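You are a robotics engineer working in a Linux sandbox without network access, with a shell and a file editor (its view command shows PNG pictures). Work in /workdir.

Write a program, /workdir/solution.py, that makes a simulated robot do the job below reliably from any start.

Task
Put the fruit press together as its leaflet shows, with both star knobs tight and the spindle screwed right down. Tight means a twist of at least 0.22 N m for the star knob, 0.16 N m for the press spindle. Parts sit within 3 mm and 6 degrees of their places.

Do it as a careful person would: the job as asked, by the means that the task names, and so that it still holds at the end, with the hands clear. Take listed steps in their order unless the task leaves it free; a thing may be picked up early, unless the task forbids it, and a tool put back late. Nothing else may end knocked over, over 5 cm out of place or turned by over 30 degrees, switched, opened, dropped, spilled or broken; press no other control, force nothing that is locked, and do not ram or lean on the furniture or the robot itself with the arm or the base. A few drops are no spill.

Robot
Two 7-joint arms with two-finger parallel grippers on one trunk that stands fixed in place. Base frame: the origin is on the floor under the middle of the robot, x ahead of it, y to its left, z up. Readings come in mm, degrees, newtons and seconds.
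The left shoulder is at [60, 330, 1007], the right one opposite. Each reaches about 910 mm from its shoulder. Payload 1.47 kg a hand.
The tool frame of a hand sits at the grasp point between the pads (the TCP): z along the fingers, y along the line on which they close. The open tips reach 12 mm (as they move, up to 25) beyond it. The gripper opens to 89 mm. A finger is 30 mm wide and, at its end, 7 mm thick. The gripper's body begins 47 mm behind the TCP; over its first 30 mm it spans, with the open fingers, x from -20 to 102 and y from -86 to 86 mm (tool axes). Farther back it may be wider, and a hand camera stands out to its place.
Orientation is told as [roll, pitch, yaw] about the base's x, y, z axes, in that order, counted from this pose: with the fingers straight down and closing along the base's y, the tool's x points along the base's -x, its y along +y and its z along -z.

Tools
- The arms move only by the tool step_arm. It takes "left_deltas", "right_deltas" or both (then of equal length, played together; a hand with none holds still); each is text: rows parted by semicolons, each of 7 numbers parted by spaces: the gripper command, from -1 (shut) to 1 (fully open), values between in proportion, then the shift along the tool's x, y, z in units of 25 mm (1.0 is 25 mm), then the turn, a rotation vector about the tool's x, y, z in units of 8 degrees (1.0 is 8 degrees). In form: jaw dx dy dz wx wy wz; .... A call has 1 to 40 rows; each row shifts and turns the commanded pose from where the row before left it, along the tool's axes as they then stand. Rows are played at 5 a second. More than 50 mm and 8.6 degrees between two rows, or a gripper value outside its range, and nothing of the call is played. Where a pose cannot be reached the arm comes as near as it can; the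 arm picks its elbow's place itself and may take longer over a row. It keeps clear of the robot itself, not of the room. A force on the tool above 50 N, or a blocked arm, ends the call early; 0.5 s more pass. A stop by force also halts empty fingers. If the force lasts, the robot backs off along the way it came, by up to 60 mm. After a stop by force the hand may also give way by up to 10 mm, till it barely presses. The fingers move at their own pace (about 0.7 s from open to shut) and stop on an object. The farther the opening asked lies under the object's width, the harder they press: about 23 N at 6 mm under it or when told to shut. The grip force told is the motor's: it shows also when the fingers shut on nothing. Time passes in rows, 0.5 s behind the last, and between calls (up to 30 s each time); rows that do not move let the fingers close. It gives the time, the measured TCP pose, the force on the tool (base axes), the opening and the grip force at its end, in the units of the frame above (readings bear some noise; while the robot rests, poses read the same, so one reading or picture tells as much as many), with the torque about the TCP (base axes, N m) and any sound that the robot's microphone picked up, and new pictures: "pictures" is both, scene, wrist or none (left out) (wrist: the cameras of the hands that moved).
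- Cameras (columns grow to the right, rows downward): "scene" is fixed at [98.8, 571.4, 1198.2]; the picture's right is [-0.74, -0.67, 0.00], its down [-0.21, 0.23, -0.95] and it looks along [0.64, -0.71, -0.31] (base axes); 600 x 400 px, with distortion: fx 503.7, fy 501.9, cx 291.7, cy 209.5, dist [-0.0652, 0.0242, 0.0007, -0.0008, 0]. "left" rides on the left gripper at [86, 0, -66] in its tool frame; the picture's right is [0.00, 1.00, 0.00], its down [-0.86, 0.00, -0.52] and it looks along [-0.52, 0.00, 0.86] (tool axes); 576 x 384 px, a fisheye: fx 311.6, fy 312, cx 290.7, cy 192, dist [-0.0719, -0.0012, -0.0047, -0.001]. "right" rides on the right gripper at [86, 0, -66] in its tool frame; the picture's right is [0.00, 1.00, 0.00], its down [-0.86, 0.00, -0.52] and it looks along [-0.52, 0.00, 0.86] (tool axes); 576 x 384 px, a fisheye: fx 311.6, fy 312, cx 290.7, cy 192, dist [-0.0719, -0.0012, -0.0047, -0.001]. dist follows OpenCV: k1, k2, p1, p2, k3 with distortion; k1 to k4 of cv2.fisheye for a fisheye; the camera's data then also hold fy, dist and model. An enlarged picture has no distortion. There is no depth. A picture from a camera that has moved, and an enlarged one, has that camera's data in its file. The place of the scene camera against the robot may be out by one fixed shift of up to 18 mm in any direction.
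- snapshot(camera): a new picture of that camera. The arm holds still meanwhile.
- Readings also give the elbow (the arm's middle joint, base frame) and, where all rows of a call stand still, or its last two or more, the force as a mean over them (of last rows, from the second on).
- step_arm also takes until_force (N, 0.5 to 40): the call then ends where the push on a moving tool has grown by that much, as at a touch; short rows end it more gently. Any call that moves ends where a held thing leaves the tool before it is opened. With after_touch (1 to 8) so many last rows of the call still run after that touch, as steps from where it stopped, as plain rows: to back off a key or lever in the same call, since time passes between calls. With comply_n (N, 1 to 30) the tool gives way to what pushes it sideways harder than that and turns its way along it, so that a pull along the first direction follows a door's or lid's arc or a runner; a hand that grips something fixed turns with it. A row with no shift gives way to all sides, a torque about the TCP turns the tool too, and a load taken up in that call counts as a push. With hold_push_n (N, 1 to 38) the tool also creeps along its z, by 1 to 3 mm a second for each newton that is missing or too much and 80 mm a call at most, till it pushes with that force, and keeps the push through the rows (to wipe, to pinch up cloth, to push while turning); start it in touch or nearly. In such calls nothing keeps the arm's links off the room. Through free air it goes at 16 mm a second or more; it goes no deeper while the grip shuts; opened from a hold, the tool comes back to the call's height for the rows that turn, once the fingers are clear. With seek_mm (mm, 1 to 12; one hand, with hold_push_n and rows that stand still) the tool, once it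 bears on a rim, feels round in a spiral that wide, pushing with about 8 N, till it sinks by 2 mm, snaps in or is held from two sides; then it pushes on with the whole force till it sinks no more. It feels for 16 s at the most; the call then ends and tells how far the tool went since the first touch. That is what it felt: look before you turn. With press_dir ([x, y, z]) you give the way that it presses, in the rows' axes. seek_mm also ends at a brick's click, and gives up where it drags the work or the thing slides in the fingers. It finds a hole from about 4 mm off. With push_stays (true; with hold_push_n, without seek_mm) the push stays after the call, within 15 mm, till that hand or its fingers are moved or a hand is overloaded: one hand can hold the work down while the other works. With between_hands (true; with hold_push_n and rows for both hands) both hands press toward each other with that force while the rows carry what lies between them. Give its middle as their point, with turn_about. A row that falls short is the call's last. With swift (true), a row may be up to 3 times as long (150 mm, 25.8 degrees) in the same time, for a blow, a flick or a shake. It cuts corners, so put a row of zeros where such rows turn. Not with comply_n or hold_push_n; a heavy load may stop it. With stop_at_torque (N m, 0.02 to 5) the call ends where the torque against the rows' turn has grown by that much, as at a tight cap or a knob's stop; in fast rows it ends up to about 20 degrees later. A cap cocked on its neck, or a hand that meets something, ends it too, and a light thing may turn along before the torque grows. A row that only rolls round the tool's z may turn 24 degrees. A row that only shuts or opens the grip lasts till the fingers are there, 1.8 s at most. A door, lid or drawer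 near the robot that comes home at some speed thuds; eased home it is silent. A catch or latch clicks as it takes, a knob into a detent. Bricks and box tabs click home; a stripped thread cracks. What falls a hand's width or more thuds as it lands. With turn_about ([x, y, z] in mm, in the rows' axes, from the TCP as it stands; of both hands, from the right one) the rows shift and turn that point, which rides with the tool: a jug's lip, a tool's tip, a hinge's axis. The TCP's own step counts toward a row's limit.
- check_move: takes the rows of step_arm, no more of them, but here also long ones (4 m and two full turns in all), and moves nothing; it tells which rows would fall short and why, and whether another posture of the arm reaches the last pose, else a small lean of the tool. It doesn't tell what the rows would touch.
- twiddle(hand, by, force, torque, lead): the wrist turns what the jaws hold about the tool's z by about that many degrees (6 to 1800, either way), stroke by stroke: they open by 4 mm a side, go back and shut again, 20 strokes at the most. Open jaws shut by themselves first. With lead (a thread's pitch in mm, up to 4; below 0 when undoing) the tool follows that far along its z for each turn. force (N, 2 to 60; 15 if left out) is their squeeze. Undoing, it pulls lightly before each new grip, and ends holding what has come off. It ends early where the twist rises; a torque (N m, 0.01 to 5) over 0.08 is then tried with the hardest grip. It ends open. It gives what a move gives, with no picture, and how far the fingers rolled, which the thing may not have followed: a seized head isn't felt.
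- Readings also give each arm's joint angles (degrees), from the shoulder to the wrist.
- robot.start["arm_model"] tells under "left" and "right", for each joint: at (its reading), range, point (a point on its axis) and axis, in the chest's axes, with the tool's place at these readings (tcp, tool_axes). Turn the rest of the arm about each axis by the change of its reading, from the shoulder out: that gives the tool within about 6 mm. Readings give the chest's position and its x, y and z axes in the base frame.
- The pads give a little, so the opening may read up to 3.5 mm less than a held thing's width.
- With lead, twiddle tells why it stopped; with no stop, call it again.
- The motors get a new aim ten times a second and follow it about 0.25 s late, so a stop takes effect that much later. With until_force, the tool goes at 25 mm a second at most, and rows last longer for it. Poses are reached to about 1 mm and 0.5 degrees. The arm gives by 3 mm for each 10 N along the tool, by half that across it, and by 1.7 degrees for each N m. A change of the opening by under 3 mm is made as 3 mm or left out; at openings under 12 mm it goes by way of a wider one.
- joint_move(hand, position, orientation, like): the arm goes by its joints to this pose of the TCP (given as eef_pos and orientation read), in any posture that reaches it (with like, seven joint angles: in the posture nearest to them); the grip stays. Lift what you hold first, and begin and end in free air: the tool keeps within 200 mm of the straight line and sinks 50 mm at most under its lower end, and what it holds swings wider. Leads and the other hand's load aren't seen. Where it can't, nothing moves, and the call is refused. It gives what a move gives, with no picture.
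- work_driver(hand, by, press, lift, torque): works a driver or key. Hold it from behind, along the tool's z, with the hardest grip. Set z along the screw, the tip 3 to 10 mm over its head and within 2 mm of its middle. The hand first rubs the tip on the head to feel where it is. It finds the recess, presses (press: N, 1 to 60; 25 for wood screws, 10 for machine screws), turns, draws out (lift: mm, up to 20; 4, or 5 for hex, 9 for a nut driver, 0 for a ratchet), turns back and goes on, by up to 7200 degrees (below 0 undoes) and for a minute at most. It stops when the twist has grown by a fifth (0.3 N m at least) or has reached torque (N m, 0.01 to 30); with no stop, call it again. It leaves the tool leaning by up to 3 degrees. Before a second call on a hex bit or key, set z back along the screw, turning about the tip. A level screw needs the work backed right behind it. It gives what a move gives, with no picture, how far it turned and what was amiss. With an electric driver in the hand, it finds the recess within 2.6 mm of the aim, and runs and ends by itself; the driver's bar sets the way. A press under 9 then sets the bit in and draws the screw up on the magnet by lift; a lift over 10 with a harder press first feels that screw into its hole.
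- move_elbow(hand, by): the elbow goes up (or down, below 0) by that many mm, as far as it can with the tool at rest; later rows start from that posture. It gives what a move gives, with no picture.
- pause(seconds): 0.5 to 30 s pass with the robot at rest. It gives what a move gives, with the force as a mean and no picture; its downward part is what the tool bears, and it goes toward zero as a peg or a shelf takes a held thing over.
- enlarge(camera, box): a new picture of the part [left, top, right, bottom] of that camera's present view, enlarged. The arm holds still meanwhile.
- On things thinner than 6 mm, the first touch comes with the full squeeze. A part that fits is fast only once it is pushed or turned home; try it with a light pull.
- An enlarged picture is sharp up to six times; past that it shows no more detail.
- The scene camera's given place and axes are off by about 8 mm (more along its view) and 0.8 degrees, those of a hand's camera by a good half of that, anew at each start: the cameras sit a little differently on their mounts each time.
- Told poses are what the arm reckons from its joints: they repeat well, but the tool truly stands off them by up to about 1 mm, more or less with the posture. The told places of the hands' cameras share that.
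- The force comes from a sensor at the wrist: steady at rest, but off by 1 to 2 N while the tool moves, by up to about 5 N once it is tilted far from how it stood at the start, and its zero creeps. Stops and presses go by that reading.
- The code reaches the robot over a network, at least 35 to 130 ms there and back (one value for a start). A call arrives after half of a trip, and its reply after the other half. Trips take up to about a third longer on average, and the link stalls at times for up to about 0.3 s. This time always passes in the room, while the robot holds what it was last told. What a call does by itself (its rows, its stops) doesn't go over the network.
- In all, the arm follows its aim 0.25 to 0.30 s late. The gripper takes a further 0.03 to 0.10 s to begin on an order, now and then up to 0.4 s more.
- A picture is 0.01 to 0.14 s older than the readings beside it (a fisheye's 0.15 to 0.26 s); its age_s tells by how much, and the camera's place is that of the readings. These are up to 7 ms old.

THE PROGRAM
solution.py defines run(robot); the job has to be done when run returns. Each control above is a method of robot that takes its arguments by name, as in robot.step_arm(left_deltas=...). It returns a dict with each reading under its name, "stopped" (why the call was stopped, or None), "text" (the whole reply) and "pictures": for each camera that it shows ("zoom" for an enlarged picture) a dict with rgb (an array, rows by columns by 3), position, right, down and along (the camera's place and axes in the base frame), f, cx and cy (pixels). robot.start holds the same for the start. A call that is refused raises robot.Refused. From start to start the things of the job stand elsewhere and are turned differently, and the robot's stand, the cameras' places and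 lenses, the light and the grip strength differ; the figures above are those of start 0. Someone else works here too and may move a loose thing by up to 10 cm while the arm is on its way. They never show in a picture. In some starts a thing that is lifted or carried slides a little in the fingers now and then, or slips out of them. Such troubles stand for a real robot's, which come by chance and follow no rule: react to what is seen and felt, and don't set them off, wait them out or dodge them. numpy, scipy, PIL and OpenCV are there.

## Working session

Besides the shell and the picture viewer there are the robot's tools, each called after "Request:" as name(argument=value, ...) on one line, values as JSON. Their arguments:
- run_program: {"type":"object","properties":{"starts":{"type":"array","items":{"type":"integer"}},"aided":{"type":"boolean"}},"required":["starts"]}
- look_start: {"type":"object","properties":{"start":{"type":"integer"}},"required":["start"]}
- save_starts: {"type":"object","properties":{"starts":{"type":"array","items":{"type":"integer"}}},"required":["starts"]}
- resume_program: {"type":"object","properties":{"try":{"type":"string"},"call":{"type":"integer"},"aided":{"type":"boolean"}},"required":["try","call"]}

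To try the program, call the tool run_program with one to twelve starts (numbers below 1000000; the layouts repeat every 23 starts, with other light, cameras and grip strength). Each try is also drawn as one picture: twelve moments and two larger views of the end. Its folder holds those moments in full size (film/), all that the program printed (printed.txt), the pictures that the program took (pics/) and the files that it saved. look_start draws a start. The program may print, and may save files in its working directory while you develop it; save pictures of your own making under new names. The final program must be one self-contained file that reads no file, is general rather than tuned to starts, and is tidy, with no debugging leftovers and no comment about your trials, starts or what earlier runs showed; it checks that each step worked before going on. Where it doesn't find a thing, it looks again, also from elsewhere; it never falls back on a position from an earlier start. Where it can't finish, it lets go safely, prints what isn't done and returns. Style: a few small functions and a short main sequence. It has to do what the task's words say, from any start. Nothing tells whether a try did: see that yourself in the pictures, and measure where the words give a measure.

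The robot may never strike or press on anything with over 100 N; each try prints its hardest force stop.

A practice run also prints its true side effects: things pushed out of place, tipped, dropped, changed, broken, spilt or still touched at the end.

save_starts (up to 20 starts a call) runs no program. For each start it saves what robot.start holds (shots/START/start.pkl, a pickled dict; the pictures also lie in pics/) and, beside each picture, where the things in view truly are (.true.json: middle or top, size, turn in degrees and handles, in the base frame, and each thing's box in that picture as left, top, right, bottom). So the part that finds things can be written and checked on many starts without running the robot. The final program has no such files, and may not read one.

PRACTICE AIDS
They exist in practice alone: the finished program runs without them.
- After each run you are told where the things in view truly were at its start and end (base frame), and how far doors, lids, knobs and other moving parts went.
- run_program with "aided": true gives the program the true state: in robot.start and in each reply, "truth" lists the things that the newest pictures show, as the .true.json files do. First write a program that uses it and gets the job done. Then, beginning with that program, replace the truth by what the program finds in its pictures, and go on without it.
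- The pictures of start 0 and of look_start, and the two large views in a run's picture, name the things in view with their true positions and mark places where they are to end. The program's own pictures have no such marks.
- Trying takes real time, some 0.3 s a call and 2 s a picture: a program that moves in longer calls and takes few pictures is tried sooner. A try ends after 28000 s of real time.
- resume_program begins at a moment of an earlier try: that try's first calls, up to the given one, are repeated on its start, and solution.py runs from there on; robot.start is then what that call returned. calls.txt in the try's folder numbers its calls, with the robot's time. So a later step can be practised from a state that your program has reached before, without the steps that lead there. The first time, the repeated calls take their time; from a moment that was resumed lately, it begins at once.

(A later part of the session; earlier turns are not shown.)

```bash
cd /workdir; cat src/5_find.py src/6_handle.py src/7_main.py
```

```text
# ---------------------------------------------------------------- finding the things

def look_from(bench, arm, tool, point, radius):
    """A picture of all within radius of point, from the nearest pose to tool that the arm reaches in the clear."""
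    outward = square_to(UP, tool[:3, 3] - arm.shoulder)
    for _ in range(50):
        if not np.isfinite(arm.strain(shift(*13 * outward) @ tool)):
            tool = shift(*-8 * outward) @ tool
        elif bench.clearance(arm, tool, 30) < 17:
            tool = raised(tool, 10)
    bench.move(arm, tool, 0)
    return arm.picture(moved(tool @ CAMERA, (0, 0, 400)) if point is None else point, radius)


def look_down(bench, arm, x, y):
    """A wide picture from high over this place."""
    return look_from(bench, arm, shift(x, y, bench.table + 340) @ pointing(0, 31), None, 1000)


def look_round(bench, arm, point, radius, distance, sides):
    """Pictures of a place from several sides, each given as a heading away from the arm's and a lean."""
    tools = [pointing(bearing(point - arm.shoulder) + aside, lean) for aside, lean in sides]
    return [look_from(bench, arm, shift(*point - moved(tool @ CAMERA, (0, 0, distance))) @ tool, point, radius) for tool in tools]


def survey(bench, offset=0):
    """Looks over the whole table."""
    return [look_down(bench, arm, x + offset, np.sign(arm.shoulder[1]) * (y - offset))
            for arm in bench.arms for x, y in ((700, 550), (570, 400), (700, 240), (570, 90))]


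def yaw_span(thing, degrees):
    """How far to search a thing's turn about the upright; not at all for a round one."""
    return degrees if thing.shape.period > 15 or not is_upright(thing.pose) else 0


def find(bench, views, shape, around=None, fallen=False):
    """The best match for the shape that is none of the known things, or None."""
    overview, reach = Overview(views, bench.table, bench.things), 4 + shape.radius / 20
    best, least = None, 0.22
    for rest in [shift(z=4), *RESTS[SPINDLE]] if shape is SPINDLE else RESTS[shape] if fallen else [UPRIGHT]:
        for pose, likeness in overview.candidates(shape, rest, 4, around):
            if likeness > least:
                thing = Thing(shape, pose)
                match = fit(views, thing, (reach, reach, 0, 0, 0, yaw_span(thing, 36 if shape is KNOB else 9)), bench.things)
                quality = likeness * match.score * min(2 * match.share, 1)
                if match.score > 0.45 and quality > least:
                    best, least = Thing(shape, match.pose), quality
    return best


def calibrate(bench, base, views, spans):
    """Finds from the base and the fingertips how each camera sits on its hand, and where the base truly stands."""
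    frame = shift(*base.middle)
    matches = [(view, match) for view in views for match in [fit([view], base, spans, bench.things)] if match.score > 0.45]
    if any(sum(view.arm is arm for view, _ in matches) < 3 for arm in bench.arms):
        raise Trouble("the base is not seen well enough")
    tips = [(view.arm, moved(inv(view.camera) @ match.pose, TIPS.middle)) for view in views for match in
            [fit([view], Thing(TIPS, view.hand.pose), (0, 9, 9, 0, 0, 0), frame=view.hand.pose)] if match.score > 0.55]
    play = np.diag(np.repeat([0.6, 0.06], 3) ** 2)
    scales = [np.linalg.cholesky(inv(inv(match.weight) + play)).T for _, match in matches]

    def unpack(values):
        mounts = dict(zip(bench.arms, map(nudge, values[:12].reshape(2, 6))))
        return mounts, frame @ shift(*values[12:15]) @ turn("z", values[15]) @ inv(frame) @ base.pose

    def misses(values):
        mounts, pose = unpack(values)
        seen = (view.camera @ inv(view.hand.pose @ CAMERA @ mounts[view.arm]) @ pose @ inv(match.pose) for view, match in matches)
        steps = [scale @ step_between(frame, move @ frame) for scale, move in zip(scales, seen)]
        asides = [np.cross(moved(inv(CAMERA @ mounts[arm]), TIPS.middle), tip / norm(tip)) / 0.4 for arm, tip in tips]
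        return np.r_[np.ravel(steps), np.ravel(asides), values[:12] / np.tile(np.repeat([5, 0.5], 3), 2)]

    mounts, base.pose = unpack(least_squares(misses, np.zeros(16), loss="soft_l1", f_scale=2).x)
    for arm in bench.arms:
        arm.mount = mounts[arm]
    bench.table = base.pose[2, 3]


def take_stock(bench, views):
    """Adds those things to the bench that are still unknown and show in the views."""
    for shape, count in ((LEAFLET, 1), (RACK, 1), (HOOP, 1), (PLATE, 1), (BEAM, 1), (SPINDLE, 1), (STAND, 1),
                         (SLEEVE, 2), (KNOB, 2)):
        for _ in range(count - sum(thing.shape is shape for thing in bench.things)):
            thing = find(bench, views, FULL_RACK if shape is RACK else shape)
            if not thing:
                break
            bench.things.append(Thing(shape, thing.pose))
            if shape is RACK:
                bench.things += [Thing(STAVE, thing.pose @ slot) for slot in SLOTS]
            if shape is SPINDLE and is_upright(thing.pose) and not bench.all(STAND):
                under = fit(views, Thing(STAND, raised(thing.pose, -4)), (1, 1, 0, 0, 0, 90), bench.things)
                bench.things.append(Thing(STAND, under.pose))


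def get_bearings(bench):
    """Finds the base, calibrates the cameras on it, and finds everything else."""
    for arm in bench.arms:
        arm.swing_to(bench.parking(arm))
    views = survey(bench)
    base = find(bench, views, BASE) or find(bench, survey(bench, 50), BASE)
    if not base:
        raise Trouble("the base is not found")
    base.pose = base.pose @ turn("z", 180 * (base.pose[0, 0] < 0))
    bench.things.append(base)
    close_views = [view for arm in bench.arms[::-1] for view in
                   look_round(bench, arm, base.pose[:3, 3] + 50 * UP, 200, 330, ((-50, 38), (0, 10), (50, 38), (0, 45)))]
    calibrate(bench, base, close_views, (14, 14, 14, 1.2, 1.2, 1.5))
    take_stock(bench, views)
    calibrate(bench, base, close_views, (3, 3, 3, 0.6, 0.6, 0.6))


def examine(bench, thing):
    """Measures from all sides how a thing lies; false if it is not there."""
    arm = min(bench.arms, key=lambda arm: norm(thing.middle - arm.shoulder))
    views = look_round(bench, arm, thing.middle, thing.shape.radius + 25, 220 + thing.shape.radius, SIDES)
    match = fit(views, thing, (5, 5, 5, 4, 4, 4), bench.things)
    thing.pose = match.pose
    return match.score > 0.5


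SIDES = (-65, 56), (0, 6), (65, 56), (0, 42)


def search(bench, thing):
    """Looks for a thing that is no longer where it was: first around that place, then everywhere."""
    bench.things.remove(thing)
    arm = min(bench.arms, key=lambda arm: norm(thing.middle - arm.shoulder))
    x, y = np.clip(thing.middle[0], 560, 800), thing.middle[1]
    views = [look_down(bench, arm, x - 40 + dx, y + dy) for dx, dy in ((-50, -90), (50, 0), (-50, 90))]
    found = find(bench, views, thing.shape, thing.middle, True) or find(bench, survey(bench, 30), thing.shape, None, True)
    if found and examine(bench, found):
        found.astray = True
        bench.things.append(found)


# ---------------------------------------------------------------- taking and fitting a part

def let_go(arm, grip):
    """Opens the fingers and takes the hand clear."""
    arm.load = None
    arm.set_opening(grip.opening)
    back, above = way_out(arm.pose, grip)
    arm.travel(line(arm.pose, back, 10) + line(back, above, 14))


def seen_at(bench, arm, thing, spans):
    """The thing's pose as a close picture shows it within the spans."""
    match = fit([arm.picture(thing.middle, thing.shape.radius + 12)], thing, spans, bench.things)
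    if match.score < 0.45:
        thing.in_doubt = True
        raise Trouble(f"the {thing.shape.name} is not where it was")
    return match.pose


def take(bench, leg):
    """Takes hold of the leg's thing, where a last picture shows it, and lifts it."""
    arm, grip, thing = leg.arm, leg.grip, leg.take.thing
    thing.pose = leg.take.pose
    bench.move(arm, way_out(thing.pose @ grip.pose, grip)[-1], grip.opening)
    thing.pose = seen_at(bench, arm, thing, (4, 4, 0, 0, 0, yaw_span(thing, 5)))
    tool = thing.pose @ grip.pose
    if bench.clearance(arm, tool, grip.opening, thing) < 0.3:
        raise Trouble(f"no room for the fingers at the {thing.shape.name}")
    back, above = way_out(tool, grip)
    thing.in_doubt = True
    arm.travel(line(arm.pose, above) + line(above, raised(back, 40), 10))
    if arm.feel([back, tool], 6):
        arm.travel([raised(arm.pose, 1.5)])
    offset = step_between(tool, arm.pose) * (1, 0, 1, 0, 1, 0)
    if norm(offset[:3]) < 5:
        arm.set_opening(0)
    if abs(arm.width + 1 - grip.width) > 4 or norm(offset[:3]) >= 5:
        let_go(arm, grip)
        raise Trouble(f"the {thing.shape.name} was missed")
    arm.load, arm.grip, thing.in_doubt = thing, grip.pose @ nudge(offset), False
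    arm.travel(line(arm.pose, raised(arm.pose, 25), 8))


def gauge_load(bench, arm, spans):
    """Measures how the load sits in the fingers."""
    match = fit([arm.picture(arm.load.middle, arm.load.shape.radius + 15)], arm.load, spans, bench.things, arm.pose)
    if match.score > 0.45:
        arm.load.pose, arm.grip = match.pose, inv(match.pose) @ arm.pose


def sighted(bench, arm, goal):
    """The correction that a picture from here makes to the goal's place."""
    if not goal.host:
        return np.eye(4)
    match = fit([arm.picture(goal.pose[:3, 3], 150)], goal.host, (2.5, 2.5, 0, 0, 0, 0.6), bench.things)
    return match.pose @ inv(goal.host.pose) if match.score > 0.6 else np.eye(4)


def lower_in(arm, goal, seat, gap, seek):
    """Lowers the load to gap above the pose seat, feeling for the opening if it lands beside it; true if it went in."""
    def height():
        return arm.load.pose[2, 3] - seat[2, 3]

    tool = seat @ arm.grip
    arm.travel(line(arm.pose, raised(tool, height())))
    touched = (arm.feel([raised(tool, goal.entry + 7)], 6)
               or arm.feel([raised(tool, goal.entry + 4), raised(tool, gap or -3)], 5, stride=3))
    if touched and goal.entry and height() > gap + 3:
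        arm.play([arm.pose], hold_push_n=6, seek_mm=seek, press_dir=(-arm.pose[2, :3]).tolist())
    return not touched or height() < max(gap + 2, 10)


def thread_takes(arm, goal, hanging):
    """Turns the load clockwise; true if a light pull then shows that its thread holds."""
    axis = arm.load.pose[:3, 3]
    arm.play(arc(raised(arm.pose, -0.5), axis, 0, -goal.swing, 6), stop_at_torque=0.25)
    for _ in range(4):
        arm.play([raised(arm.pose, 2)])
        if hanging - arm.force[2] > 3:
            return True
    return False


def set_down(bench, leg):
    """Carries the load to the leg's goal, lets go of it there and looks that it stays."""
    arm, thing, goal = leg.arm, leg.arm.load, leg.goal
    seat = raised(leg.put.pose, -leg.put.gap)
    for spans, seek in (((1.5, 0.8, 1, 1, 1.5, 1), 4), ((8, 0.8, 12, 1, 12, 1), 6), ((3, 0.8, 3, 1, 3, 1), 9)):
        bench.move(arm, raised(leg.put.pose, goal.hover) @ arm.grip)
        gauge_load(bench, arm, spans)
        hanging = arm.force[2]
        if (lower_in(arm, goal, sighted(bench, arm, goal) @ seat, leg.put.gap, seek)
                and (not goal.swing or thread_takes(arm, goal, hanging))):
            break
        arm.travel(line(arm.pose, raised(arm.pose, leg.put.pose[2, 3] + goal.hover - thing.pose[2, 3]), 10))
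    else:
        raise Trouble(f"the {thing.shape.name} does not go in")
    thing.pose = seat @ turn("z", bearing((inv(seat) @ thing.pose)[:, 0]) if goal.swing else 0)
    thing.astray = True
    let_go(arm, leg.grip)
    seen_at(bench, arm, thing, (3, 3, 6, 1.5, 1.5, yaw_span(thing, 4)))


def is_at(thing, goal):
    """Whether a thing sits at the goal, however it is turned about its own axis."""
    return (norm(thing.middle - moved(goal.pose, thing.shape.middle)) < 4
            and abs(thing.pose[:3, 2] @ goal.pose[:3, 2]) > cos(5))


def put_in(bench, shape, goal):
    """Gets a part of this shape into the goal, whatever befalls it on the way, and returns it."""
    leg, failures = None, []
    while len(failures) < 8:
        try:
            if leg and leg.arm.load:
                set_down(bench, bench.stowing(leg))
            for thing in [thing for thing in bench.things if thing.in_doubt]:
                search(bench, thing)
            for thing in bench.all(shape):
                if is_at(thing, goal):
                    thing.fitted = True
                    return thing
            leg = bench.all(shape) and bench.plan(bench.all(shape), goal, failures)
            if not leg:
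                break
            take(bench, leg)
            set_down(bench, leg)
        except Trouble as trouble:
            print("Trying again, as", trouble)
            failures.append(leg)
    raise Trouble(f"a {shape.name} could not be brought to its place")


# ---------------------------------------------------------------- tightening

KNOB_PITCH, KNOB_TWIST = 1.5, 0.32
SPINDLE_PITCH, SPINDLE_TWIST, CRANK_RADIUS = 4, 0.25, 39
# The shut fingers beside the spindle's hub, with their tips below its bar.
CRANKS = [grip_at((0, 0, BAR_HEIGHT), 0, lean, 15 * cos(lean) + 13.5 * np.tan(np.radians(lean)), 17, 0, 0)
          for lean in (15, 20, 25, 30, 35)]


def widest_stroke(bench, knob):
    """The arm, grip and tool pose for the widest stroke that can be made on a knob, and that stroke."""
    stances, grips = [Stance(0, knob.pose @ spin, knob) for spin in KNOB.spins], GRIPS[KNOB][:20:2]
    for sweep in (144, 108, 72, 36):
        efforts = bench.efforts(grips, stances, Goal(None, knob.pose, swing=sweep))
        choices = [(stance.cost + grip.cost, arm, grip, stance.pose @ grip.pose)
                   for (arm, grip), effort in zip(itertools.product(bench.arms, grips), efforts)
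                   for stance in [bench.best_clear(arm, grip, stances, effort, sweep)] if stance.cost < 8]
        if choices:
            return (*min(choices, key=lambda choice: choice[0])[1:], sweep)
    raise Trouble("a star knob is out of reach")


def tighten_knob(bench, knob):
    """Screws a knob down stroke by stroke until it takes the twist."""
    arm, grip, tool, sweep = widest_stroke(bench, knob)
    axis, seat = knob.pose[:3, 3], bench.table + BEAM_TOP
    bench.move(arm, raised(tool, HOVER), grip.opening)
    arm.feel([tool], 6)
    rest = arm.twist(axis)
    for turned in range(0, 4000, sweep):
        start = raised(tool, max(seat - axis[2], -KNOB_PITCH * (turned + sweep / 2) / 360))
        back = wrapped(heading_of(start) - heading_of(arm.aim) - sweep / 2) + sweep / 2
        arm.travel(arc(start, axis, -back, 0, 22), strained=True, swift=True)
        arm.set_opening(0)
        if arm.play(arc(start, axis, 0, -sweep, 8), strained=True, stop_at_torque=0.2):
            for _ in range(10):
                if arm.twist(axis) - rest > KNOB_TWIST:
                    knob.pose = raised(knob.pose, seat - axis[2])
                    let_go(arm, grip)
                    return
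                arm.play([swung(arm.pose, axis, -2)])
        arm.set_opening(grip.opening)
    let_go(arm, grip)
    raise Trouble("a star knob does not come tight")


def crank_stance(bench, spindle):
    """The arm, and its tool pose on the spindle's axis, that best go round the spindle."""
    drop, choices = bench.table + NUT_TOP - HUB_FOOT - spindle.pose[2, 3], []
    for arm, grip, heading in itertools.product(bench.arms, CRANKS, range(-90, 91, 15)):
        tool = shift(*spindle.pose[:3, 3]) @ turn("z", heading) @ grip.pose
        tools = np.array([shift(x, y, z) @ tool for x, y, _ in circle(CRANK_RADIUS, 0, 8) for z in (drop, HOVER)])
        choices.append((arm.strain(tools).max() + grip.cost, arm, tool, tools[::2]))
    for cost, arm, tool, tools in sorted(choices, key=lambda choice: choice[0]):
        if np.isfinite(cost) and all(bench.clearance(arm, pose, 0, spindle) > 3 for pose in tools):
            return arm, tool
    raise Trouble("the spindle is out of reach")


def tighten_spindle(bench, spindle):
    """Cranks the spindle down by its bar, slowly toward the end, until it takes the twist."""
    arm, tool = crank_stance(bench, spindle)
    axis, start = spindle.pose[:3, 3], bearing(spindle.pose[:, 0]) + 90
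    travel = axis[2] - (bench.table + NUT_TOP - HUB_FOOT)

    def crank(angle):
        drop = min(travel, SPINDLE_PITCH * angle / 360)
        return shift(CRANK_RADIUS * cos(start - angle), CRANK_RADIUS * cos(start - angle - 90), -drop) @ tool

    bench.move(arm, raised(crank(0), HOVER), 0)
    arm.feel([crank(0)], 6)
    rest, turned, full = arm.twist(axis), 0, 360 * travel / SPINDLE_PITCH
    while turned < full + 900:
        stride = 6 if turned < full - 400 else 1.8
        stopped = arm.play([crank(turned + stride * i) for i in range(1, 37)], until_force=4)
        aside = arm.aim[:3, 3] - tool[:3, 3]
        turned += wrapped(start - bearing(aside) - turned - 120) + 120
        for _ in range(10 if stopped else 0):
            if arm.twist(axis) - rest > SPINDLE_TWIST:
                arm.travel([crank(turned - 8), crank(turned - 16)] + line(crank(turned - 16), raised(crank(turned - 16), HOVER), 14))
                spindle.pose = raised(spindle.pose, -travel)
                return
            turned += 1
            arm.play([crank(turned)], strained=True)
    raise Trouble("the spindle does not come tight")


# ---------------------------------------------------------------- the job

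def fit_staves(bench, base):
    """The far sockets come first and apart, as they may be reached only with the fingers on a stave's edges."""
    for angle in (0, -60, 60, -30, -90, -120, 30, -150, 90, 120, 150, 180):
        socket = base.pose @ turn("z", angle) @ shift(SOCKET_RADIUS, 0, SOCKET_FLOOR) @ turn("z", 90)
        put_in(bench, STAVE, Goal(base, socket, 112, SOCKET_TOP - SOCKET_FLOOR, (0, 5, 9, 14)))


def fit_hoop(bench, base):
    put_in(bench, HOOP, Goal(base, base.pose @ shift(z=HOOP_FOOT), 40, 14, (0, 5, 9)))


def fit_plate(bench, base):
    put_in(bench, PLATE, Goal(base, base.pose @ shift(z=SOCKET_TOP), 105, 85))


def fit_sleeves(bench, base):
    for y in (-ROD_Y, ROD_Y):
        put_in(bench, SLEEVE, Goal(base, base.pose @ shift(0, y, POST_TOP), 106, ROD_TOP - POST_TOP))


def fit_beam(bench, base):
    put_in(bench, BEAM, Goal(base, base.pose @ shift(z=BEAM_FOOT) @ turn("z", 90), 46, ROD_TOP - BEAM_FOOT))


def fit_knobs(bench, base):
    for y in (ROD_Y, -ROD_Y):
        tighten_knob(bench, put_in(bench, KNOB, Goal(base, base.pose @ shift(0, y, ROD_TOP - 1), 18, swing=60)))


def fit_spindle(bench, base):
    beam = bench.all(BEAM, fitted=True)[0]
    nut = base.pose @ shift(z=NUT_TOP - PILOT)
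    tighten_spindle(bench, put_in(bench, SPINDLE, Goal(beam, nut, PILOT + 16, PILOT, swing=60)))


STEPS = [("staves", fit_staves), ("hoop", fit_hoop), ("pressing plate", fit_plate), ("sleeves", fit_sleeves),
         ("crossbeam", fit_beam), ("star knobs", fit_knobs), ("spindle", fit_spindle)]


def run(robot):
    bench = Bench(robot)
    get_bearings(bench)
    for name, step in STEPS:
        step(bench, bench.all(BASE)[0])
    bench.park(bench.active)
```

```bash
cd /workdir; cat hooks/spy.py hooks/full.py hooks/drop.py cfg.py build.py lg.sh st.py
```

```text
import pickle, time, os, sys, traceback, json
SHAPES={s.name:s for s in(BASE,STAVE,RACK,HOOP,PLATE,SLEEVE,BEAM,KNOB,SPINDLE,STAND,LEAFLET)}
LOGF=None; FITS=[]; CALL=[0]; PICS={}
def log(*a):
    global LOGF
    if LOGF is None: LOGF=open('log.txt','w')
    print('[%d]'%CALL[0],*a,file=LOGF,flush=True)
def r1(v,n=1): return '['+' '.join('%.*f'%(n,x) for x in np.ravel(v))+']'
class Spy:
    def __init__(s,r): s.r=r; s.start=r.start; s.Refused=r.Refused; s.last=r.start
    def __getattr__(s,n):
        def f(**k):
            CALL[0]+=1
            try: r=getattr(s.r,n)(**k)
            except s.r.Refused as e: log('REFUSED',n,e); raise
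            if 'left_eef_pos' in r: s.last=r
            if n=='enlarge': r['pictures']['zoom']['call']=CALL[0]; s.truth=r.get('truth')
            elif n in('step_arm','joint_move','pause','twiddle'):
                for side in('left','right'):
                    if side+'_deltas' in k or k.get('hand')==side:
                        known=('time','chest','left_','right_','left joints','right joints')
                        extra=[l for l in r['text'].split('\n') if not l.startswith(known) and not l.startswith('truth')]
                        log('   ',side[0],'t%.0f'%r['time'],len(k.get(side+'_deltas','').split(';')),{a:b for a,b in k.items() if 'deltas' not in a and n=='step_arm' and a!='press_dir'} or '',r1(r[side+'_eef_pos']),r1(r[side+'_orientation']),'F',r1(r[side+'_wrist_force']),'T',r1(r[side+'_wrist_torque'],2),'w',r[side+'_width'],'j',r1(r[side+'_joint angles'],0),*extra)
            return r
        return f
_View=View.__init__
def _vi(s,picture,arm): _View(s,picture,arm); s.call=picture.get('call'); s.width=arm.width; s.tool=arm.pose
View.__init__=_vi
def dumpthings(things): return [(t.shape.name,t.pose,t.fitted) for t in things]
_fit=fit
def fit(views,thing,spans,others=(),frame=None):
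    t=time.time(); m=_fit(views,thing,spans,others,frame); F=shift(*thing.middle) if frame is None else frame
    step=step_between(F,m.pose@inv(thing.pose)@F)
    if len(views)==1 or m.score>.4: log('  fit',thing.shape.name,'pics',views[0].call,len(views),'at',r1(m.pose[:3,3]),'step',r1(step),'of',r1(spans,0),'score %.2f share %.2f'%(m.score,m.share),'%.1fs'%(time.time()-t))
    FITS.append(dict(views=[(v.call,v.arm.side,v.tool,v.width,v.arm.mount) for v in views],shape=thing.shape.name,before=thing.pose,after=m.pose,spans=spans,frame=frame,others=dumpthings(o for o in others if o is not thing),score=m.score,share=m.share))
    return m
def save(bench,name=None):
    pickle.dump(dict(things=dumpthings(bench.things),table=bench.table,call=CALL[0],active=bench.active and bench.active.side,
        arms={a.side:dict(mount=a.mount,opening=a.opening,shoulder=a.shoulder,lens=a.lens if name else None) for a in bench.arms}),open(name or 'state_%d.pkl'%CALL[0],'wb'))
    pickle.dump(FITS,open('fits.pkl','wb'))
def inventory(bench):
    return ' '.join('%s(%.0f,%.0f|%.0f%s)'%(t.shape.name[-5:],*t.pose[:2,3],bearing(t.pose[:,0]),'L'*int(not is_upright(t.pose))) for t in bench.things if t.shape is not STAVE)
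def tooldesc(arm,t): return '(%.0f %.0f %.0f) lean%.0f h%.0f %s'%(*t[:3,3],angle_between(t[:3,2],-UP),bearing(t[:3,2]),'' if t[2,0]>=0 else 'CAMLOW')
def desc(p):
    g=p.grip
    return '%s %s g%d w%d take %s c%.1f | put %s c%.1f gap%d %s'%(p.take.thing.shape.name,p.arm.side[0],([x is g for x in GRIPS[p.take.thing.shape]]+[True]).index(True),g.width,tooldesc(p.arm,p.take.pose@g.pose),p.take.cost%40,tooldesc(p.arm,p.put.pose@g.pose),p.put.cost,p.put.gap,'' if p.goal.host else 'STATION up%.0f'%abs(p.goal.pose[2,2]))
_take=take
def take(bench,leg):
    save(bench); log('TAKE',desc(leg)); return _take(bench,leg)
_print=print
def print(*a,**k): (k or log('SAY',*a)); _print(*a,**k)
_put_in=put_in
def put_in(bench,shape,goal):
    for t in bench.all(shape,True):
        if norm(t.pose[:2,3]-goal.pose[:2,3])<5: return t
    log('PUT_IN',shape.name,r1(goal.pose[:3,3]),'real %.0f'%(time.time()-T0))
    t=_put_in(bench,shape,goal); save(bench); log('DONE',shape.name); return t
_fit2=fit
def fit(views,thing,spans,others=(),frame=None):
    m=_fit2(views,thing,spans,others,frame); tr=getattr(views[0].arm.robot,'truth',None)
    if tr and len(views)==1:
        c=moved(m.pose,thing.shape.middle); n=[t for t in tr if thing.shape.name.split()[-1] in t['name']]
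        if n:
            t=min(n,key=lambda t:norm(c-t['centre'])); log('      truth-fit',r1(t['centre']-c),'tilt',t['tilt'],'vs %.1f'%angle_between(m.pose[:3,2],UP),'yaw %.1f'%wrapped(t['yaw']-bearing(m.pose[:,0]),180))
    return m
_tw=Arm.twist
def twist(s,axis):
    v=_tw(s,axis); log('      twist %.3f'%v); return v
Arm.twist=twist
T0=time.time()
def restore(robot,path):
    W=pickle.load(open(path,'rb')); s0=pickle.load(open('/workdir/shots/0/start.pkl','rb')); W0=pickle.load(open(os.path.join(os.path.dirname(path),'world.pkl'),'rb'))
    robot.start=dict(robot.start,arm_model=s0['arm_model'],pictures={k:W0['arms'][k]['lens'] for k in('left','right')})
    bench=Bench(robot); bench.table=W['table']; CALL[0]=W['call']
    for n,p,f in W['things']: t=Thing(SHAPES[n],p); t.fitted=f; bench.things.append(t)
    for a in bench.arms:
        a.mount=W['arms'][a.side]['mount']; a.opening=W['arms'][a.side]['opening']
        if a.side==W['active']: bench.active=a
    return bench
_run=run; _gb=get_bearings; _Bench=Bench; CFG={}
def run(robot):
    global Bench,get_bearings
    robot=Spy(robot); cfg=json.load(open('/workdir/tmp/cfg.json')) if os.path.exists('/workdir/tmp/cfg.json') else {}
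    bench=restore(robot,cfg['state']) if robot.start['time']>0 else _Bench(robot)
    Bench=lambda r:bench
    def gb(b):
        if not b.things: _gb(b)
        log(inventory(b)); log('table',b.table,[r1(step_between(np.eye(4),a.mount),2) for a in b.arms]); save(b,'world.pkl')
    get_bearings=gb
    key=['%d,%d'%tuple(t['centre'][:2]) for t in robot.start.get('truth',[]) if 'hoop' in t['name']]
    CFG.update(cfg); CFG.update(cfg.get(key[0] if key else '',{})); CFG['bench']=bench
    STEPS[:]=[s for s in STEPS if s[0] not in CFG.get('skip',[])]
    try: _run(robot)
    except Exception as e: log(traceback.format_exc()); _print('FAIL',repr(e))
    save(bench); log('END real %.0f'%(time.time()-T0))
# forced drops; cfg: drop={shape word: chance}, oracle, limit
DROP=[None]; CASES=[]; RNG=[None]
_getattr=Spy.__getattr__
def _ga(s,n):
    f=_getattr(s,n)
    if n!='step_arm': return f
    def g(**k):
        side=[x for x in k if x.endswith('deltas')][0]; rows=k[side].split(';')
        if DROP[0] is None or len(rows)<6 or len(k)>1: return f(**k)
        rng=RNG[0]; DROP[0]=None; i=int(rng.integers(3,len(rows)-2)); jaw=min(1,(s.last[side.replace('deltas','width')]+16)/44.45-1)
        rows=rows[:i]+['%.3f '%jaw+r.split(' ',1)[1] for r in rows[i:i+2]]+['%.3f 0 0 0 0 0 0'%jaw]*3
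        log('FORCED DROP row',i); f(**{side:';'.join(rows)}); r=f(**{side:'-1 0 0 0 0 0 0'}); r['stopped']='the held thing left the tool'; return r
    return g
Spy.__getattr__=_ga
_set_down=set_down; COUNT={}
def set_down(bench,leg):
    if RNG[0] is None: RNG[0]=np.random.default_rng(int(abs(bench.things[3].pose[0,3])*1000)+CFG.get('seed',0))
    th=leg.arm.load; chance=CFG.get('drop',{}).get(th.shape.name.split()[-1],0); key=(th.shape.name,len(bench.all(th.shape,True)))
    DROP[0]=True if RNG[0].random()<chance and COUNT.get(key,0)<CFG.get('each',1) else None
    COUNT[key]=COUNT.get(key,0)+(DROP[0] is not None)
    try: return _set_down(bench,leg)
    finally: DROP[0]=None
def recs(views): return [(v.call,v.arm.side,v.tool,v.width,v.arm.mount) for v in views]
def stray_truth(bench,shape,truths):
    c=[t for t in truths if shape.name.split()[-1] in t['name'] and all(norm(o.middle-t['centre'])>7 for o in bench.things if o.shape is shape) and not any(norm(np.subtract(t['centre'],x))<7 for x in GIVEN_UP)]
    return c[-1] if c else None
GIVEN_UP=[]
_search=search
def search(bench,thing):
    shape=thing.shape
    if not CFG.get('oracle') or shape in(KNOB,SPINDLE,RACK):
        c0=CALL[0]; r=_search(bench,thing); CASES.append(dict(shape=shape.name,calls=(c0,CALL[0]),last=thing.pose,things=dumpthings(bench.things),table=bench.table)); pickle.dump(CASES,open('cases.pkl','wb')); return r
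    bench.things.remove(thing); robot=bench.arms[0].robot; robot.pause(seconds=1.5)
    arm=min(bench.arms,key=lambda arm:norm(thing.middle-arm.shoulder)); x,y=np.clip(thing.middle[0],560,800),thing.middle[1]; wide=[]; truths=[]
    for dx,dy in((-70,-110),(60,-60),(60,60),(-70,110)): wide.append(look_down(bench,arm,x-60+dx,y+dy)); truths+=robot.truth or []
    t=stray_truth(bench,shape,truths); log('CASE',len(CASES),shape.name,'last',r1(thing.middle),t and {k:t[k] for k in('centre','tilt','yaw','foot_top_z')})
    case=dict(shape=shape.name,wide=recs(wide),truth=t,last=thing.pose,things=dumpthings(bench.things),table=bench.table,close=[],pose=None); CASES.append(case)
    if t and t['centre'][2]>735:
        c=np.array(t['centre']); arm=min(bench.arms,key=lambda arm:norm(c-arm.shoulder))
        close=look_round(bench,arm,c+RNG[0].normal(0,3,3),shape.radius+25,220+shape.radius,SIDES); case['close']=recs(close); c=np.array((stray_truth(bench,shape,robot.truth or []) or t)['centre']); out=[]
        for yaw in range(0,360,15) if t['tilt']>3 or shape.period>15 else [0]:
            for spin in (0,45,90,135) if shape.period>15 and t['tilt']>3 else [0]:
                pose=shift(*c)@turn('z',yaw)@turn('x',t['tilt'])@turn('z',spin)@shift(*-shape.middle); z=moved(pose,shape.points)[:,2]
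                if abs(z.min()-t['foot_top_z'][0])<6:
                    m=_fit(close,Thing(shape,pose),(1.5,1.5,1.5,8,8,8),bench.things); out.append((m.score,m.pose))
        for s,p in sorted(out,key=lambda o:-o[0])[:3]:
            m=_fit(close,Thing(shape,p),(2,2,2,5,5,5),bench.things); out.append((m.score+1,m.pose))
        if out:
            s,p=max(out,key=lambda o:o[0]); f=Thing(shape,p); f.astray=True; case['pose']=p; case['score']=s-1; bench.things.append(f); log('ORACLE score %.2f'%(s-1),r1(c-f.middle),'tilt %.0f'%angle_between(p[:3,2],UP))
    pickle.dump(CASES,open('cases.pkl','wb'))
_put_in2=put_in
def put_in(bench,shape,goal):
    if time.time()-T0>CFG.get('limit',1e9): raise RuntimeError('time')
    return _put_in2(bench,shape,goal)
def tolerant(name,step):
    def f(bench,base):
        try: step(bench,base)
        except Trouble as e: log('STEP FAILED',name,e); _print('STEP FAILED',name,e)
    return name,f
STEPS[:]=[tolerant(*s) for s in STEPS]
_fs=fit_spindle
def _spindle(bench,base):
    beam=bench.all(BEAM,True)[0]
    tighten_spindle(bench,put_in(bench,SPINDLE,Goal(beam,base.pose@shift(z=NUT_TOP-PILOT),PILOT+16,PILOT,swing=CFG.get('swing',60))))
STEPS[-1]=tolerant('spindle',_spindle)
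import json
K=json.load(open('/workdir/tmp/keys.json'))
def write(common={},**per):
    c=dict(common)
    for k,v in per.items():
        for s in k[1:].split('_'): c[K[s]]=v
    json.dump(c,open('/workdir/tmp/cfg.json','w'))
import sys,glob
src=''.join(open(f).read() for f in sorted(glob.glob('/workdir/src/*.py')))
open('/workdir/core.py','w').write(src)
for h in sys.argv[1:]:
    src+='\n\n'+open(f'/workdir/hooks/{h}.py').read()
open('/workdir/solution.py','w').write(src)
#!/bin/bash
# lg.sh run from to : log lines between calls, joints cut
awk -v a=${2:-37} -v b=${3:-99999} '{n=substr($1,2)+0; if($1 !~ /^\[/) n=last; last=n; if(n>=a && n<=b) print}' runs/$1/log.txt | sed -E 's/ j \[[^]]*\]//; s/ +/ /g; s/ of \[[^]]*\]//; s/ [0-9.]+s$//' | cut -c1-${4:-230}
"""summary of fits and events in runs"""
from rv import *
import sys,re,os
np.set_printoptions(suppress=True,linewidth=200)
for run in sorted(sum((glob.glob('runs/'+a+'*') for a in sys.argv[1:]),[])):
    if not os.path.exists(run+'/fits.pkl'): continue
    F=[f for f in fits(run) if len(f['views'])==1 and f['views'][0][0]>36]; print('==',run)
    def step(f):
        fr=shift(*moved(f['before'],SHAPES[f['shape']].middle)) if f['frame'] is None else f['frame']; return step_between(fr,f['after']@inv(f['before'])@fr)
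    for i,f in enumerate(F):
        s=step(f); c=f['views'][0][0]; sp=f['spans']; tag=None
        if sp[0]==8 and f['frame'] is not None:
            g=F[i-1]
            if .8*f['score']>g['score'] or max(f['score'],g['score'])<.6: tag='SLID still %.2f'%g['score']
        elif f['frame'] is None and (f['score']<.62 or norm(s[:3])>2.6): tag={4:'hover',2.5:'host',2:'after'}.get(sp[0],'?')
        if tag: print('  ',c,f['shape'],tag,'%.2f sh %.2f'%(f['score'],f['share']),s.round(1))
    L=open(run+'/log.txt').read().split('\n')
    ev=[l.split()[0]+k for l in L for k,p in(('seek','seek_mm'),('thud','thud'),('left','left the tool'),('click','click'),('crack','crack'),('REF','REFUSED'),('short','fell short'),('50N','above 50')) if p in l and l.startswith('[')]
    print('   events',*ev)
    Fm=[(max(abs(float(x)) for x in m.group(2).split()),m.group(1)) for l in L for m in [re.search(r'^(\[\d+\]).* F \[([^]]*)\]',l)] if m]
    print('   max force',sorted(Fm)[-3:])
```

```bash
cd /workdir; ls runs/016_start6; tail -8 runs/016_start6/log.txt | cut -c1-250; tail -5 runs/016_start6/calls.txt | cut -c1-250; cat runs/016_start6/printed.txt | tail -5 | cut -c1-400; for s in 0 4 5; do echo == $s; grep -E "PUT_IN|DONE|SAY|TAKE|STEP|END" runs/016_start$s/log.txt | cut -c1-170; done
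```

```text
calls.txt
film
film.png
log.txt
pics
printed.txt
solution.py
[9]     r t14 6  [568.6 -90.5 1080.6] [0.1 31.1 -179.9] F [0.2 0.1 -0.1] T [-0.01 0.03 -0.02] w 0.0 j [-2 -4 31 113 -18 44 39]
[11]     r t17 13  [620.3 -540.7 1078.6] [-0.1 25.1 179.9] F [0.2 0.2 0.1] T [-0.03 0.03 -0.02] w 0.0 j [-19 6 -5 100 13 52 -30]
[12]     l t19 4  [700.1 550.3 1079.8] [-0.3 31.0 179.7] F [-0.7 0.5 -0.2] T [-0.06 -0.07 -0.05] w 0.0 j [-26 18 5 87 13 47 -28]
[14]     l t21 6  [569.9 398.8 1080.4] [0.2 31.1 -179.9] F [-0.6 0.4 -0.2] T [-0.04 -0.06 -0.05] w 0.0 j [-20 -15 10 126 12 39 -17]
[16]     l t23 7  [700.6 239.9 1079.4] [0.1 30.7 -179.9] F [-0.7 0.4 -0.7] T [-0.05 -0.10 -0.05] w 0.0 j [-11 12 22 97 -14 43 17]
[18]     l t25 6  [569.7 90.6 1079.3] [-0.3 31.2 179.9] F [-0.7 0.2 -0.5] T [-0.02 -0.07 -0.03] w 0.0 j [-1 -4 29 113 -19 44 40]
[19]   fit base pics 4 8 at [725.1 -101.2 740.0] step [-2.4 1.7 0.0 0.0 0.0 2.4] of [15 15 0 0 0 9] score 0.59 share 1.00 3.7s
[19]   fit base pics 4 8 at [731.1 -104.6 740.0] step [-16.3 3.9 0.0 0.0 0.0 6.6] of [15 15 0 0 0 9] score 0.52 share 1.00 3.3s
15 20.7 s enlarge
16 22.8 s step_arm
17 22.8 s enlarge
18 24.7 s step_arm
19 24.8 s enlarge
== 0
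[36] PUT_IN pressing plate [725.4 -200.2 786.1] real 127
[36] TAKE pressing plate l g10 w32 take (848 122 820) lean60 h-51  c0.9 | put (712 -197 866) lean60 h-15  c1.0 gap0 
[52] DONE pressing plate
[52] PUT_IN sleeve [725.6 -318.2 840.1] real 186
[52] TAKE sleeve r g6 w22 take (604 -161 801) lean30 h-30  c1.0 | put (716 -312 901) lean30 h-30  c0.8 gap0 
[68] DONE sleeve
[68] PUT_IN sleeve [725.1 -82.2 840.1] real 243
[68] TAKE sleeve l g6 w22 take (694 303 801) lean30 h-45  c0.8 | put (715 -76 901) lean30 h-30  c0.9 gap0 
[76] SAY Trying again, as the left arm fell short
[84] TAKE sleeve r g6 w22 take (540 39 801) lean30 h90  c0.8 | put (717 -90 901) lean30 h45  c0.7 gap0 
[100] DONE sleeve
[100] PUT_IN crossbeam [725.4 -200.2 900.1] real 338
[100] TAKE crossbeam r g12 w36 take (539 -166 773) lean30 h87  c2.0 | put (725 -210 933) lean30 h90  c2.0 gap0 
[115] DONE crossbeam
[115] PUT_IN star knob [725.1 -82.2 931.1] real 381
[115] TAKE star knob r g16 w33 take (547 -414 774) lean30 h-99  c2.2 | put (718 -89 965) lean30 h45  c0.5 gap0 
[132] DONE star knob
[209] PUT_IN star knob [725.6 -318.2 931.1] real 726
[209] TAKE star knob r g12 w33 take (710 -422 772) lean10 h5  c0.9 | put (722 -320 963) lean10 h30  c0.4 gap0 
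[226] DONE star knob
[307] PUT_IN spindle [725.4 -200.2 892.1] real 1077
[307] TAKE spindle r g2 w28 take (652 -459 827) lean30 h-90  c1.2 | put (717 -208 975) lean30 h45  c0.5 gap0 
[324] DONE spindle
[372] END real 1368
== 4
[36] PUT_IN pressing plate [724.9 -51.5 785.4] real 123
[36] STEP FAILED pressing plate a pressing plate could not be brought to its place
[36] PUT_IN sleeve [724.8 -169.5 839.4] real 123
[36] TAKE sleeve l g8 w22 take (830 163 800) lean40 h-45  c0.6 | put (713 -163 900) lean40 h-30  c1.6 gap0 
[52] DONE sleeve
[52] PUT_IN sleeve [725.0 66.5 839.4] real 183
[52] TAKE sleeve l g6 w22 take (540 375 800) lean30 h75  c1.4 | put (717 75 901) lean30 h-45  c0.7 gap0 
[67] DONE sleeve
[67] PUT_IN crossbeam [724.9 -51.5 899.4] real 233
[67] TAKE crossbeam r g12 w36 take (569 4 772) lean30 h86  c1.8 | put (725 -62 932) lean30 h90  c2.6 gap0 
[83] DONE crossbeam
[83] PUT_IN star knob [725.0 66.5 930.4] real 287
[83] TAKE star knob l g6 w33 take (543 -293 773) lean30 h-66  c1.4 | put (715 64 964) lean30 h15  c0.5 gap0 
[102] DONE star knob
[199] PUT_IN star knob [724.8 -169.5 930.4] real 628
[199] TAKE star knob r g12 w33 take (596 -210 771) lean10 h21  c1.3 | put (722 -172 962) lean10 h45  c0.5 gap0 
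[219] DONE star knob
[314] PUT_IN spindle [724.9 -51.5 891.4] real 1010
[314] TAKE spindle r g2 w28 take (652 -332 826) lean30 h90  c1.5 | put (714 -51 974) lean30 h-0  c0.4 gap0 
[329] DONE spindle
[470] END real 1459
== 5
[36] PUT_IN pressing plate [725.0 -200.4 786.6] real 129
[36] TAKE pressing plate r g2 w32 take (556 151 824) lean20 h54  c0.3 | put (718 -202 870) lean20 h15  c0.3 gap0 
[51] DONE pressing plate
[51] PUT_IN sleeve [725.6 -318.4 840.6] real 182
[51] TAKE sleeve r g4 w22 take (762 -1 801) lean20 h-0  c2.6 | put (717 -318 901) lean20 h0  c0.7 gap0 
[66] DONE sleeve
[66] PUT_IN sleeve [724.5 -82.4 840.6] real 235
[66] TAKE sleeve l g6 w22 take (677 285 802) lean30 h-60  c0.9 | put (715 -77 902) lean30 h-30  c0.9 gap0 
[83] DONE sleeve
[83] PUT_IN crossbeam [725.0 -200.4 900.6] real 319
[83] TAKE crossbeam r g12 w36 take (562 -276 773) lean30 h90  c2.3 | put (725 -210 933) lean30 h90  c2.0 gap0 
[99] DONE crossbeam
[99] PUT_IN star knob [724.5 -82.4 931.6] real 366
[99] TAKE star knob r g6 w33 take (557 -553 774) lean30 h-73  c1.6 | put (717 -90 965) lean30 h45  c0.5 gap0 
[101] SAY Trying again, as the star knob is not where it was
[115] TAKE star knob r g16 w33 take (552 -557 774) lean29 h-65  c2.0 | put (717 -90 965) lean30 h45  c0.5 gap0 
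[133] DONE star knob
[224] PUT_IN star knob [725.6 -318.4 931.6] real 770
[224] TAKE star knob r g16 w33 take (508 -313 774) lean30 h-99  c2.5 | put (717 -324 965) lean30 h30  c0.5 gap0 
[242] DONE star knob
[315] PUT_IN spindle [725.0 -200.4 892.6] real 1105
[315] TAKE spindle r g39 w8 take (630 -551 774) lean20 h-99 CAMLOW c2.1 | put (631 -510 817) lean90 h18 CAMLOW c12.1 gap0 
[330] TAKE spindle r g2 w28 take (652 -458 828) lean30 h-92  c1.3 | put (714 -200 976) lean30 h0  c0.3 gap0 
[345] DONE spindle
[398] END real 1434
```

```bash
cd /workdir; cat rv.py; ls runs/016_start6/pics | head -30; free -g; nproc; cat smoke.py | head -80
```

```text
"""replay views of a run"""
from ba import *
import json,glob
SHAPES={s.name:s for s in list(globals().values()) if isinstance(s,Shape) and s is not FULL_RACK}
def things_of(d):
    out=[]
    for n,p,f in d: t=Thing(SHAPES[n],p); t.fitted=f; out.append(t)
    return out
@lru_cache(None)
def picmap(run):
    calls=[int(l.split()[0]) for l in open(run+'/calls.txt') if 'enlarge' in l]
    files=sorted(glob.glob(run+'/pics/*_zoom.png'),key=lambda f:int(f.split('/')[-1].split('_')[0]))
    return dict(zip(calls[::-1],files[::-1]))
def view_of(run,rec,mount=None):
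    call,side,tool,width,m=rec; p=dev.load(picmap(run)[call]); a=FA(); a.side=side; a.pose=tool; a.width=width; a.mount=m if mount is None else mount
    v=View(p,a); v.call=call; return v
def fits(run): return pickle.load(open(run+'/fits.pkl','rb'))
def survey_of(run):
    W=pickle.load(open(run+'/world.pkl','rb')); F=fits(run)
    return W,[view_of(run,r,W['arms'][r[1]]['mount']) for r in F[0]['views']]
class R: pass
def bench_of(W,things=True):
    r=R(); r.start=pickle.load(open('shots/0/start.pkl','rb')); b=Bench(r); b.table=W['table']
    if things: b.things=things_of(W['things'])
    return b
def show_fits(run,calls,name='f',size=400,cols=4):
    ims=[]
    for f in fits(run):
        if len(f['views'])==1 and f['views'][0][0] in calls:
            v=view_of(run,f['views'][0]); im=cv2.resize(draw(v,[Thing(SHAPES[f['shape']],f['after'])],things_of(f['others'])),(size,size),interpolation=cv2.INTER_AREA)
            cv2.putText(im,'%d %s %.2f'%(v.call,f['shape'],f['score']),(4,16),0,.55,(255,255,0),1); ims.append(im)
    grid_show(name,ims,cols)
def grid_show(name,ims,cols=4):
    cols=min(cols,len(ims)); ims=ims+[np.zeros_like(ims[0])]*(-len(ims)%cols)
    dev.show(name,np.vstack([np.hstack(ims[i:i+cols]) for i in range(0,len(ims),cols)]))
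000_left.json
000_left.png
000_right.json
000_right.png
000_scene.json
000_scene.png
005_zoom.json
005_zoom.png
007_zoom.json
007_zoom.png
010_zoom.json
010_zoom.png
012_zoom.json
012_zoom.png
016_zoom.json
016_zoom.png
018_zoom.json
018_zoom.png
021_zoom.json
021_zoom.png
023_zoom.json
023_zoom.png
               total        used        free      shared  buff/cache   available
Mem:               3           0           3           0           0           3
Swap:              0           0           0
2
"""control-flow test of solution.py on a kinematic fake robot: python smoke.py START [slip chance]"""
import sys,os,pickle,runpy,numpy as np,json,glob,re
s=int(sys.argv[1]); slip=float(sys.argv[2]) if len(sys.argv)>2 else 0
os.makedirs('/workdir/tmp/smoke',exist_ok=True); os.chdir('/workdir/tmp/smoke')
ns={'__name__':'sol'}; exec(compile(open('/workdir/solution.py').read(),'solution.py','exec'),ns); N=type('N',(),ns)
W=pickle.load(open('/workdir/tmp/worlds.pkl','rb'))[s]; rng=np.random.default_rng(0)
SH=dict(base=N.BASE,rack=N.RACK,leaflet=N.LEAFLET,hoop=N.HOOP,plate=N.PLATE,beam=N.BEAM,sleeve=N.SLEEVE,knob=N.KNOB,spindle=N.SPINDLE,stand=N.STAND,stave=N.STAVE)
world=[N.Thing(SH[k.rstrip('0123456789')],p) for k,p in W.items()]
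start=pickle.load(open(f'/workdir/shots/{s}/start.pkl','rb')); start['truth']=json.load(open(f'/workdir/shots/{s}/pics/000_scene.true.json'))['things']
B=[]; init=N.Bench.__init__
def binit(b,r): init(b,r); B.append(b)
N.Bench.__init__=binit
class Robot:
    class Refused(Exception): pass
    def __init__(r):
        r.start=start; r.s={k:v for k,v in start.items() if k not in('pictures',)}; r.n=0; r.T={}; r.tw=0; r.turn=0
        for side in('left','right'): r.setp(side,r.s[side+'_eef_pos'],r.s[side+'_orientation'])
    def setp(r,side,p,o):
        T=N.shift(*p); T[:3,:3]=N.Rotation.from_euler('xyz',o,degrees=True).as_matrix(); r.T[side]=T@N.DOWNWARD
    def reply(r,stopped=None,dt=.5):
        r.n+=1; r.s['time']+=dt
        for side,T in r.T.items():
            r.s[side+'_eef_pos']=T[:3,3].tolist(); r.s[side+'_orientation']=N.Rotation.from_matrix((T@np.linalg.inv(N.DOWNWARD))[:3,:3]).as_euler('xyz',degrees=True).tolist()
        return dict(r.s,stopped=stopped,text='')
    def joint_move(r,hand,position,orientation,like=None): r.setp(hand,position,orientation); return r.reply()
    def pause(r,seconds):
        r.tw+=.07
        for side in r.T: r.s[side+'_wrist_torque']=[0,0,r.tw]
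        return r.reply()
    def enlarge(r,camera,box):
        assert all(isinstance(v,int) for v in box)
        return dict(pictures=dict(zoom=dict(rgb=rng.integers(100,140,(96,96,3),dtype=np.uint8),f=100.,cx=48.,cy=48.)),truth=[dict(name=t.shape.name,centre=t.middle.tolist(),tilt=float(N.angle_between(t.pose[:3,2],N.UP)),yaw=0,foot_top_z=[740,750]) for t in world])
    def step_arm(r,**k):
        side=[x for x in k if x.endswith('deltas')][0][:-7]; rows=np.array([[float(v) for v in row.split()] for row in k[side+'_deltas'].split(';')]); arm=[a for a in B[-1].arms if a.side==side][0]
        assert len(rows)<=40 and np.abs(rows[:,0]).max()<=1; m=3 if k.get('swift') else 1
        for row in rows:
            assert np.linalg.norm(row[1:4])*25<=50*m and np.linalg.norm(row[4:])*8<=8.6*m,row
            r.T[side]=r.T[side]@N.nudge(row[1:]*(25,25,25,8,8,8))
        want=(rows[-1,0]+1)*44.45; w=r.s[side+'_width']; stopped=None
        if want>.1: r.s[side+'_width']=want
        elif len(rows)==1 and not rows[0,1:].any() and w>0 and not arm.load: r.s[side+'_width']=GRIP[0].width
        elif len(rows)>1 and not arm.load and 'stop_at_torque' not in k: r.s[side+'_width']=0
        if arm.load and len(rows)>6 and len(k)==1 and rng.random()<slip: r.s[side+'_width']=0; stopped='the held thing left the tool'
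        r.s[side+'_wrist_force']=[0,0,-5 if len(rows)==1 and len(k)==1 and 1<np.linalg.norm(rows[0,1:4])*25<2.1 else 0]
        if 'stop_at_torque' in k or ('until_force' in k and len(rows)>30 and w==0):
            r.turn+=1; stopped='torque' if r.turn%4==0 else None
        return r.reply(stopped,.5+.2*len(rows))
GRIP=[None]; take=ns['take']
def tk(bench,leg): GRIP[0]=leg.grip; return take(bench,leg)
ns['take']=tk
def fit(views,thing,spans,others=(),frame=None): return N.Match(thing.pose,.9 if thing.pose[2,3]<945 or frame is not None else .1,1,np.eye(6))
ns['_fit' if '_fit' in ns else 'fit']=fit
def find(bench,views,shape,*a,**k):
    if a and a[0] is not None or k:
        for _ in range(999):
            t=N.Thing(shape,N.shift(rng.uniform(520,750),rng.uniform(-500,400),740)@N.turn('z',rng.uniform(0,360))@N.RESTS[shape][min(1,len(N.RESTS[shape])-1)])
            if bench.gap(N.raised(t.pose,20),shape.boxes,0,None,40)>19: world.append(t); return t
    c=[t for t in world if t.shape.name==shape.name and not any(o.shape is t.shape and np.allclose(o.pose,t.pose) for o in bench.things)]
    return N.Thing(shape,c[0].pose) if c else None
ns['find']=find; ns['calibrate']=lambda *a:None
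R=Robot(); ns['run'](R); print('smoke end: calls',R.n,'robot time %.0f'%R.s['time'])
```

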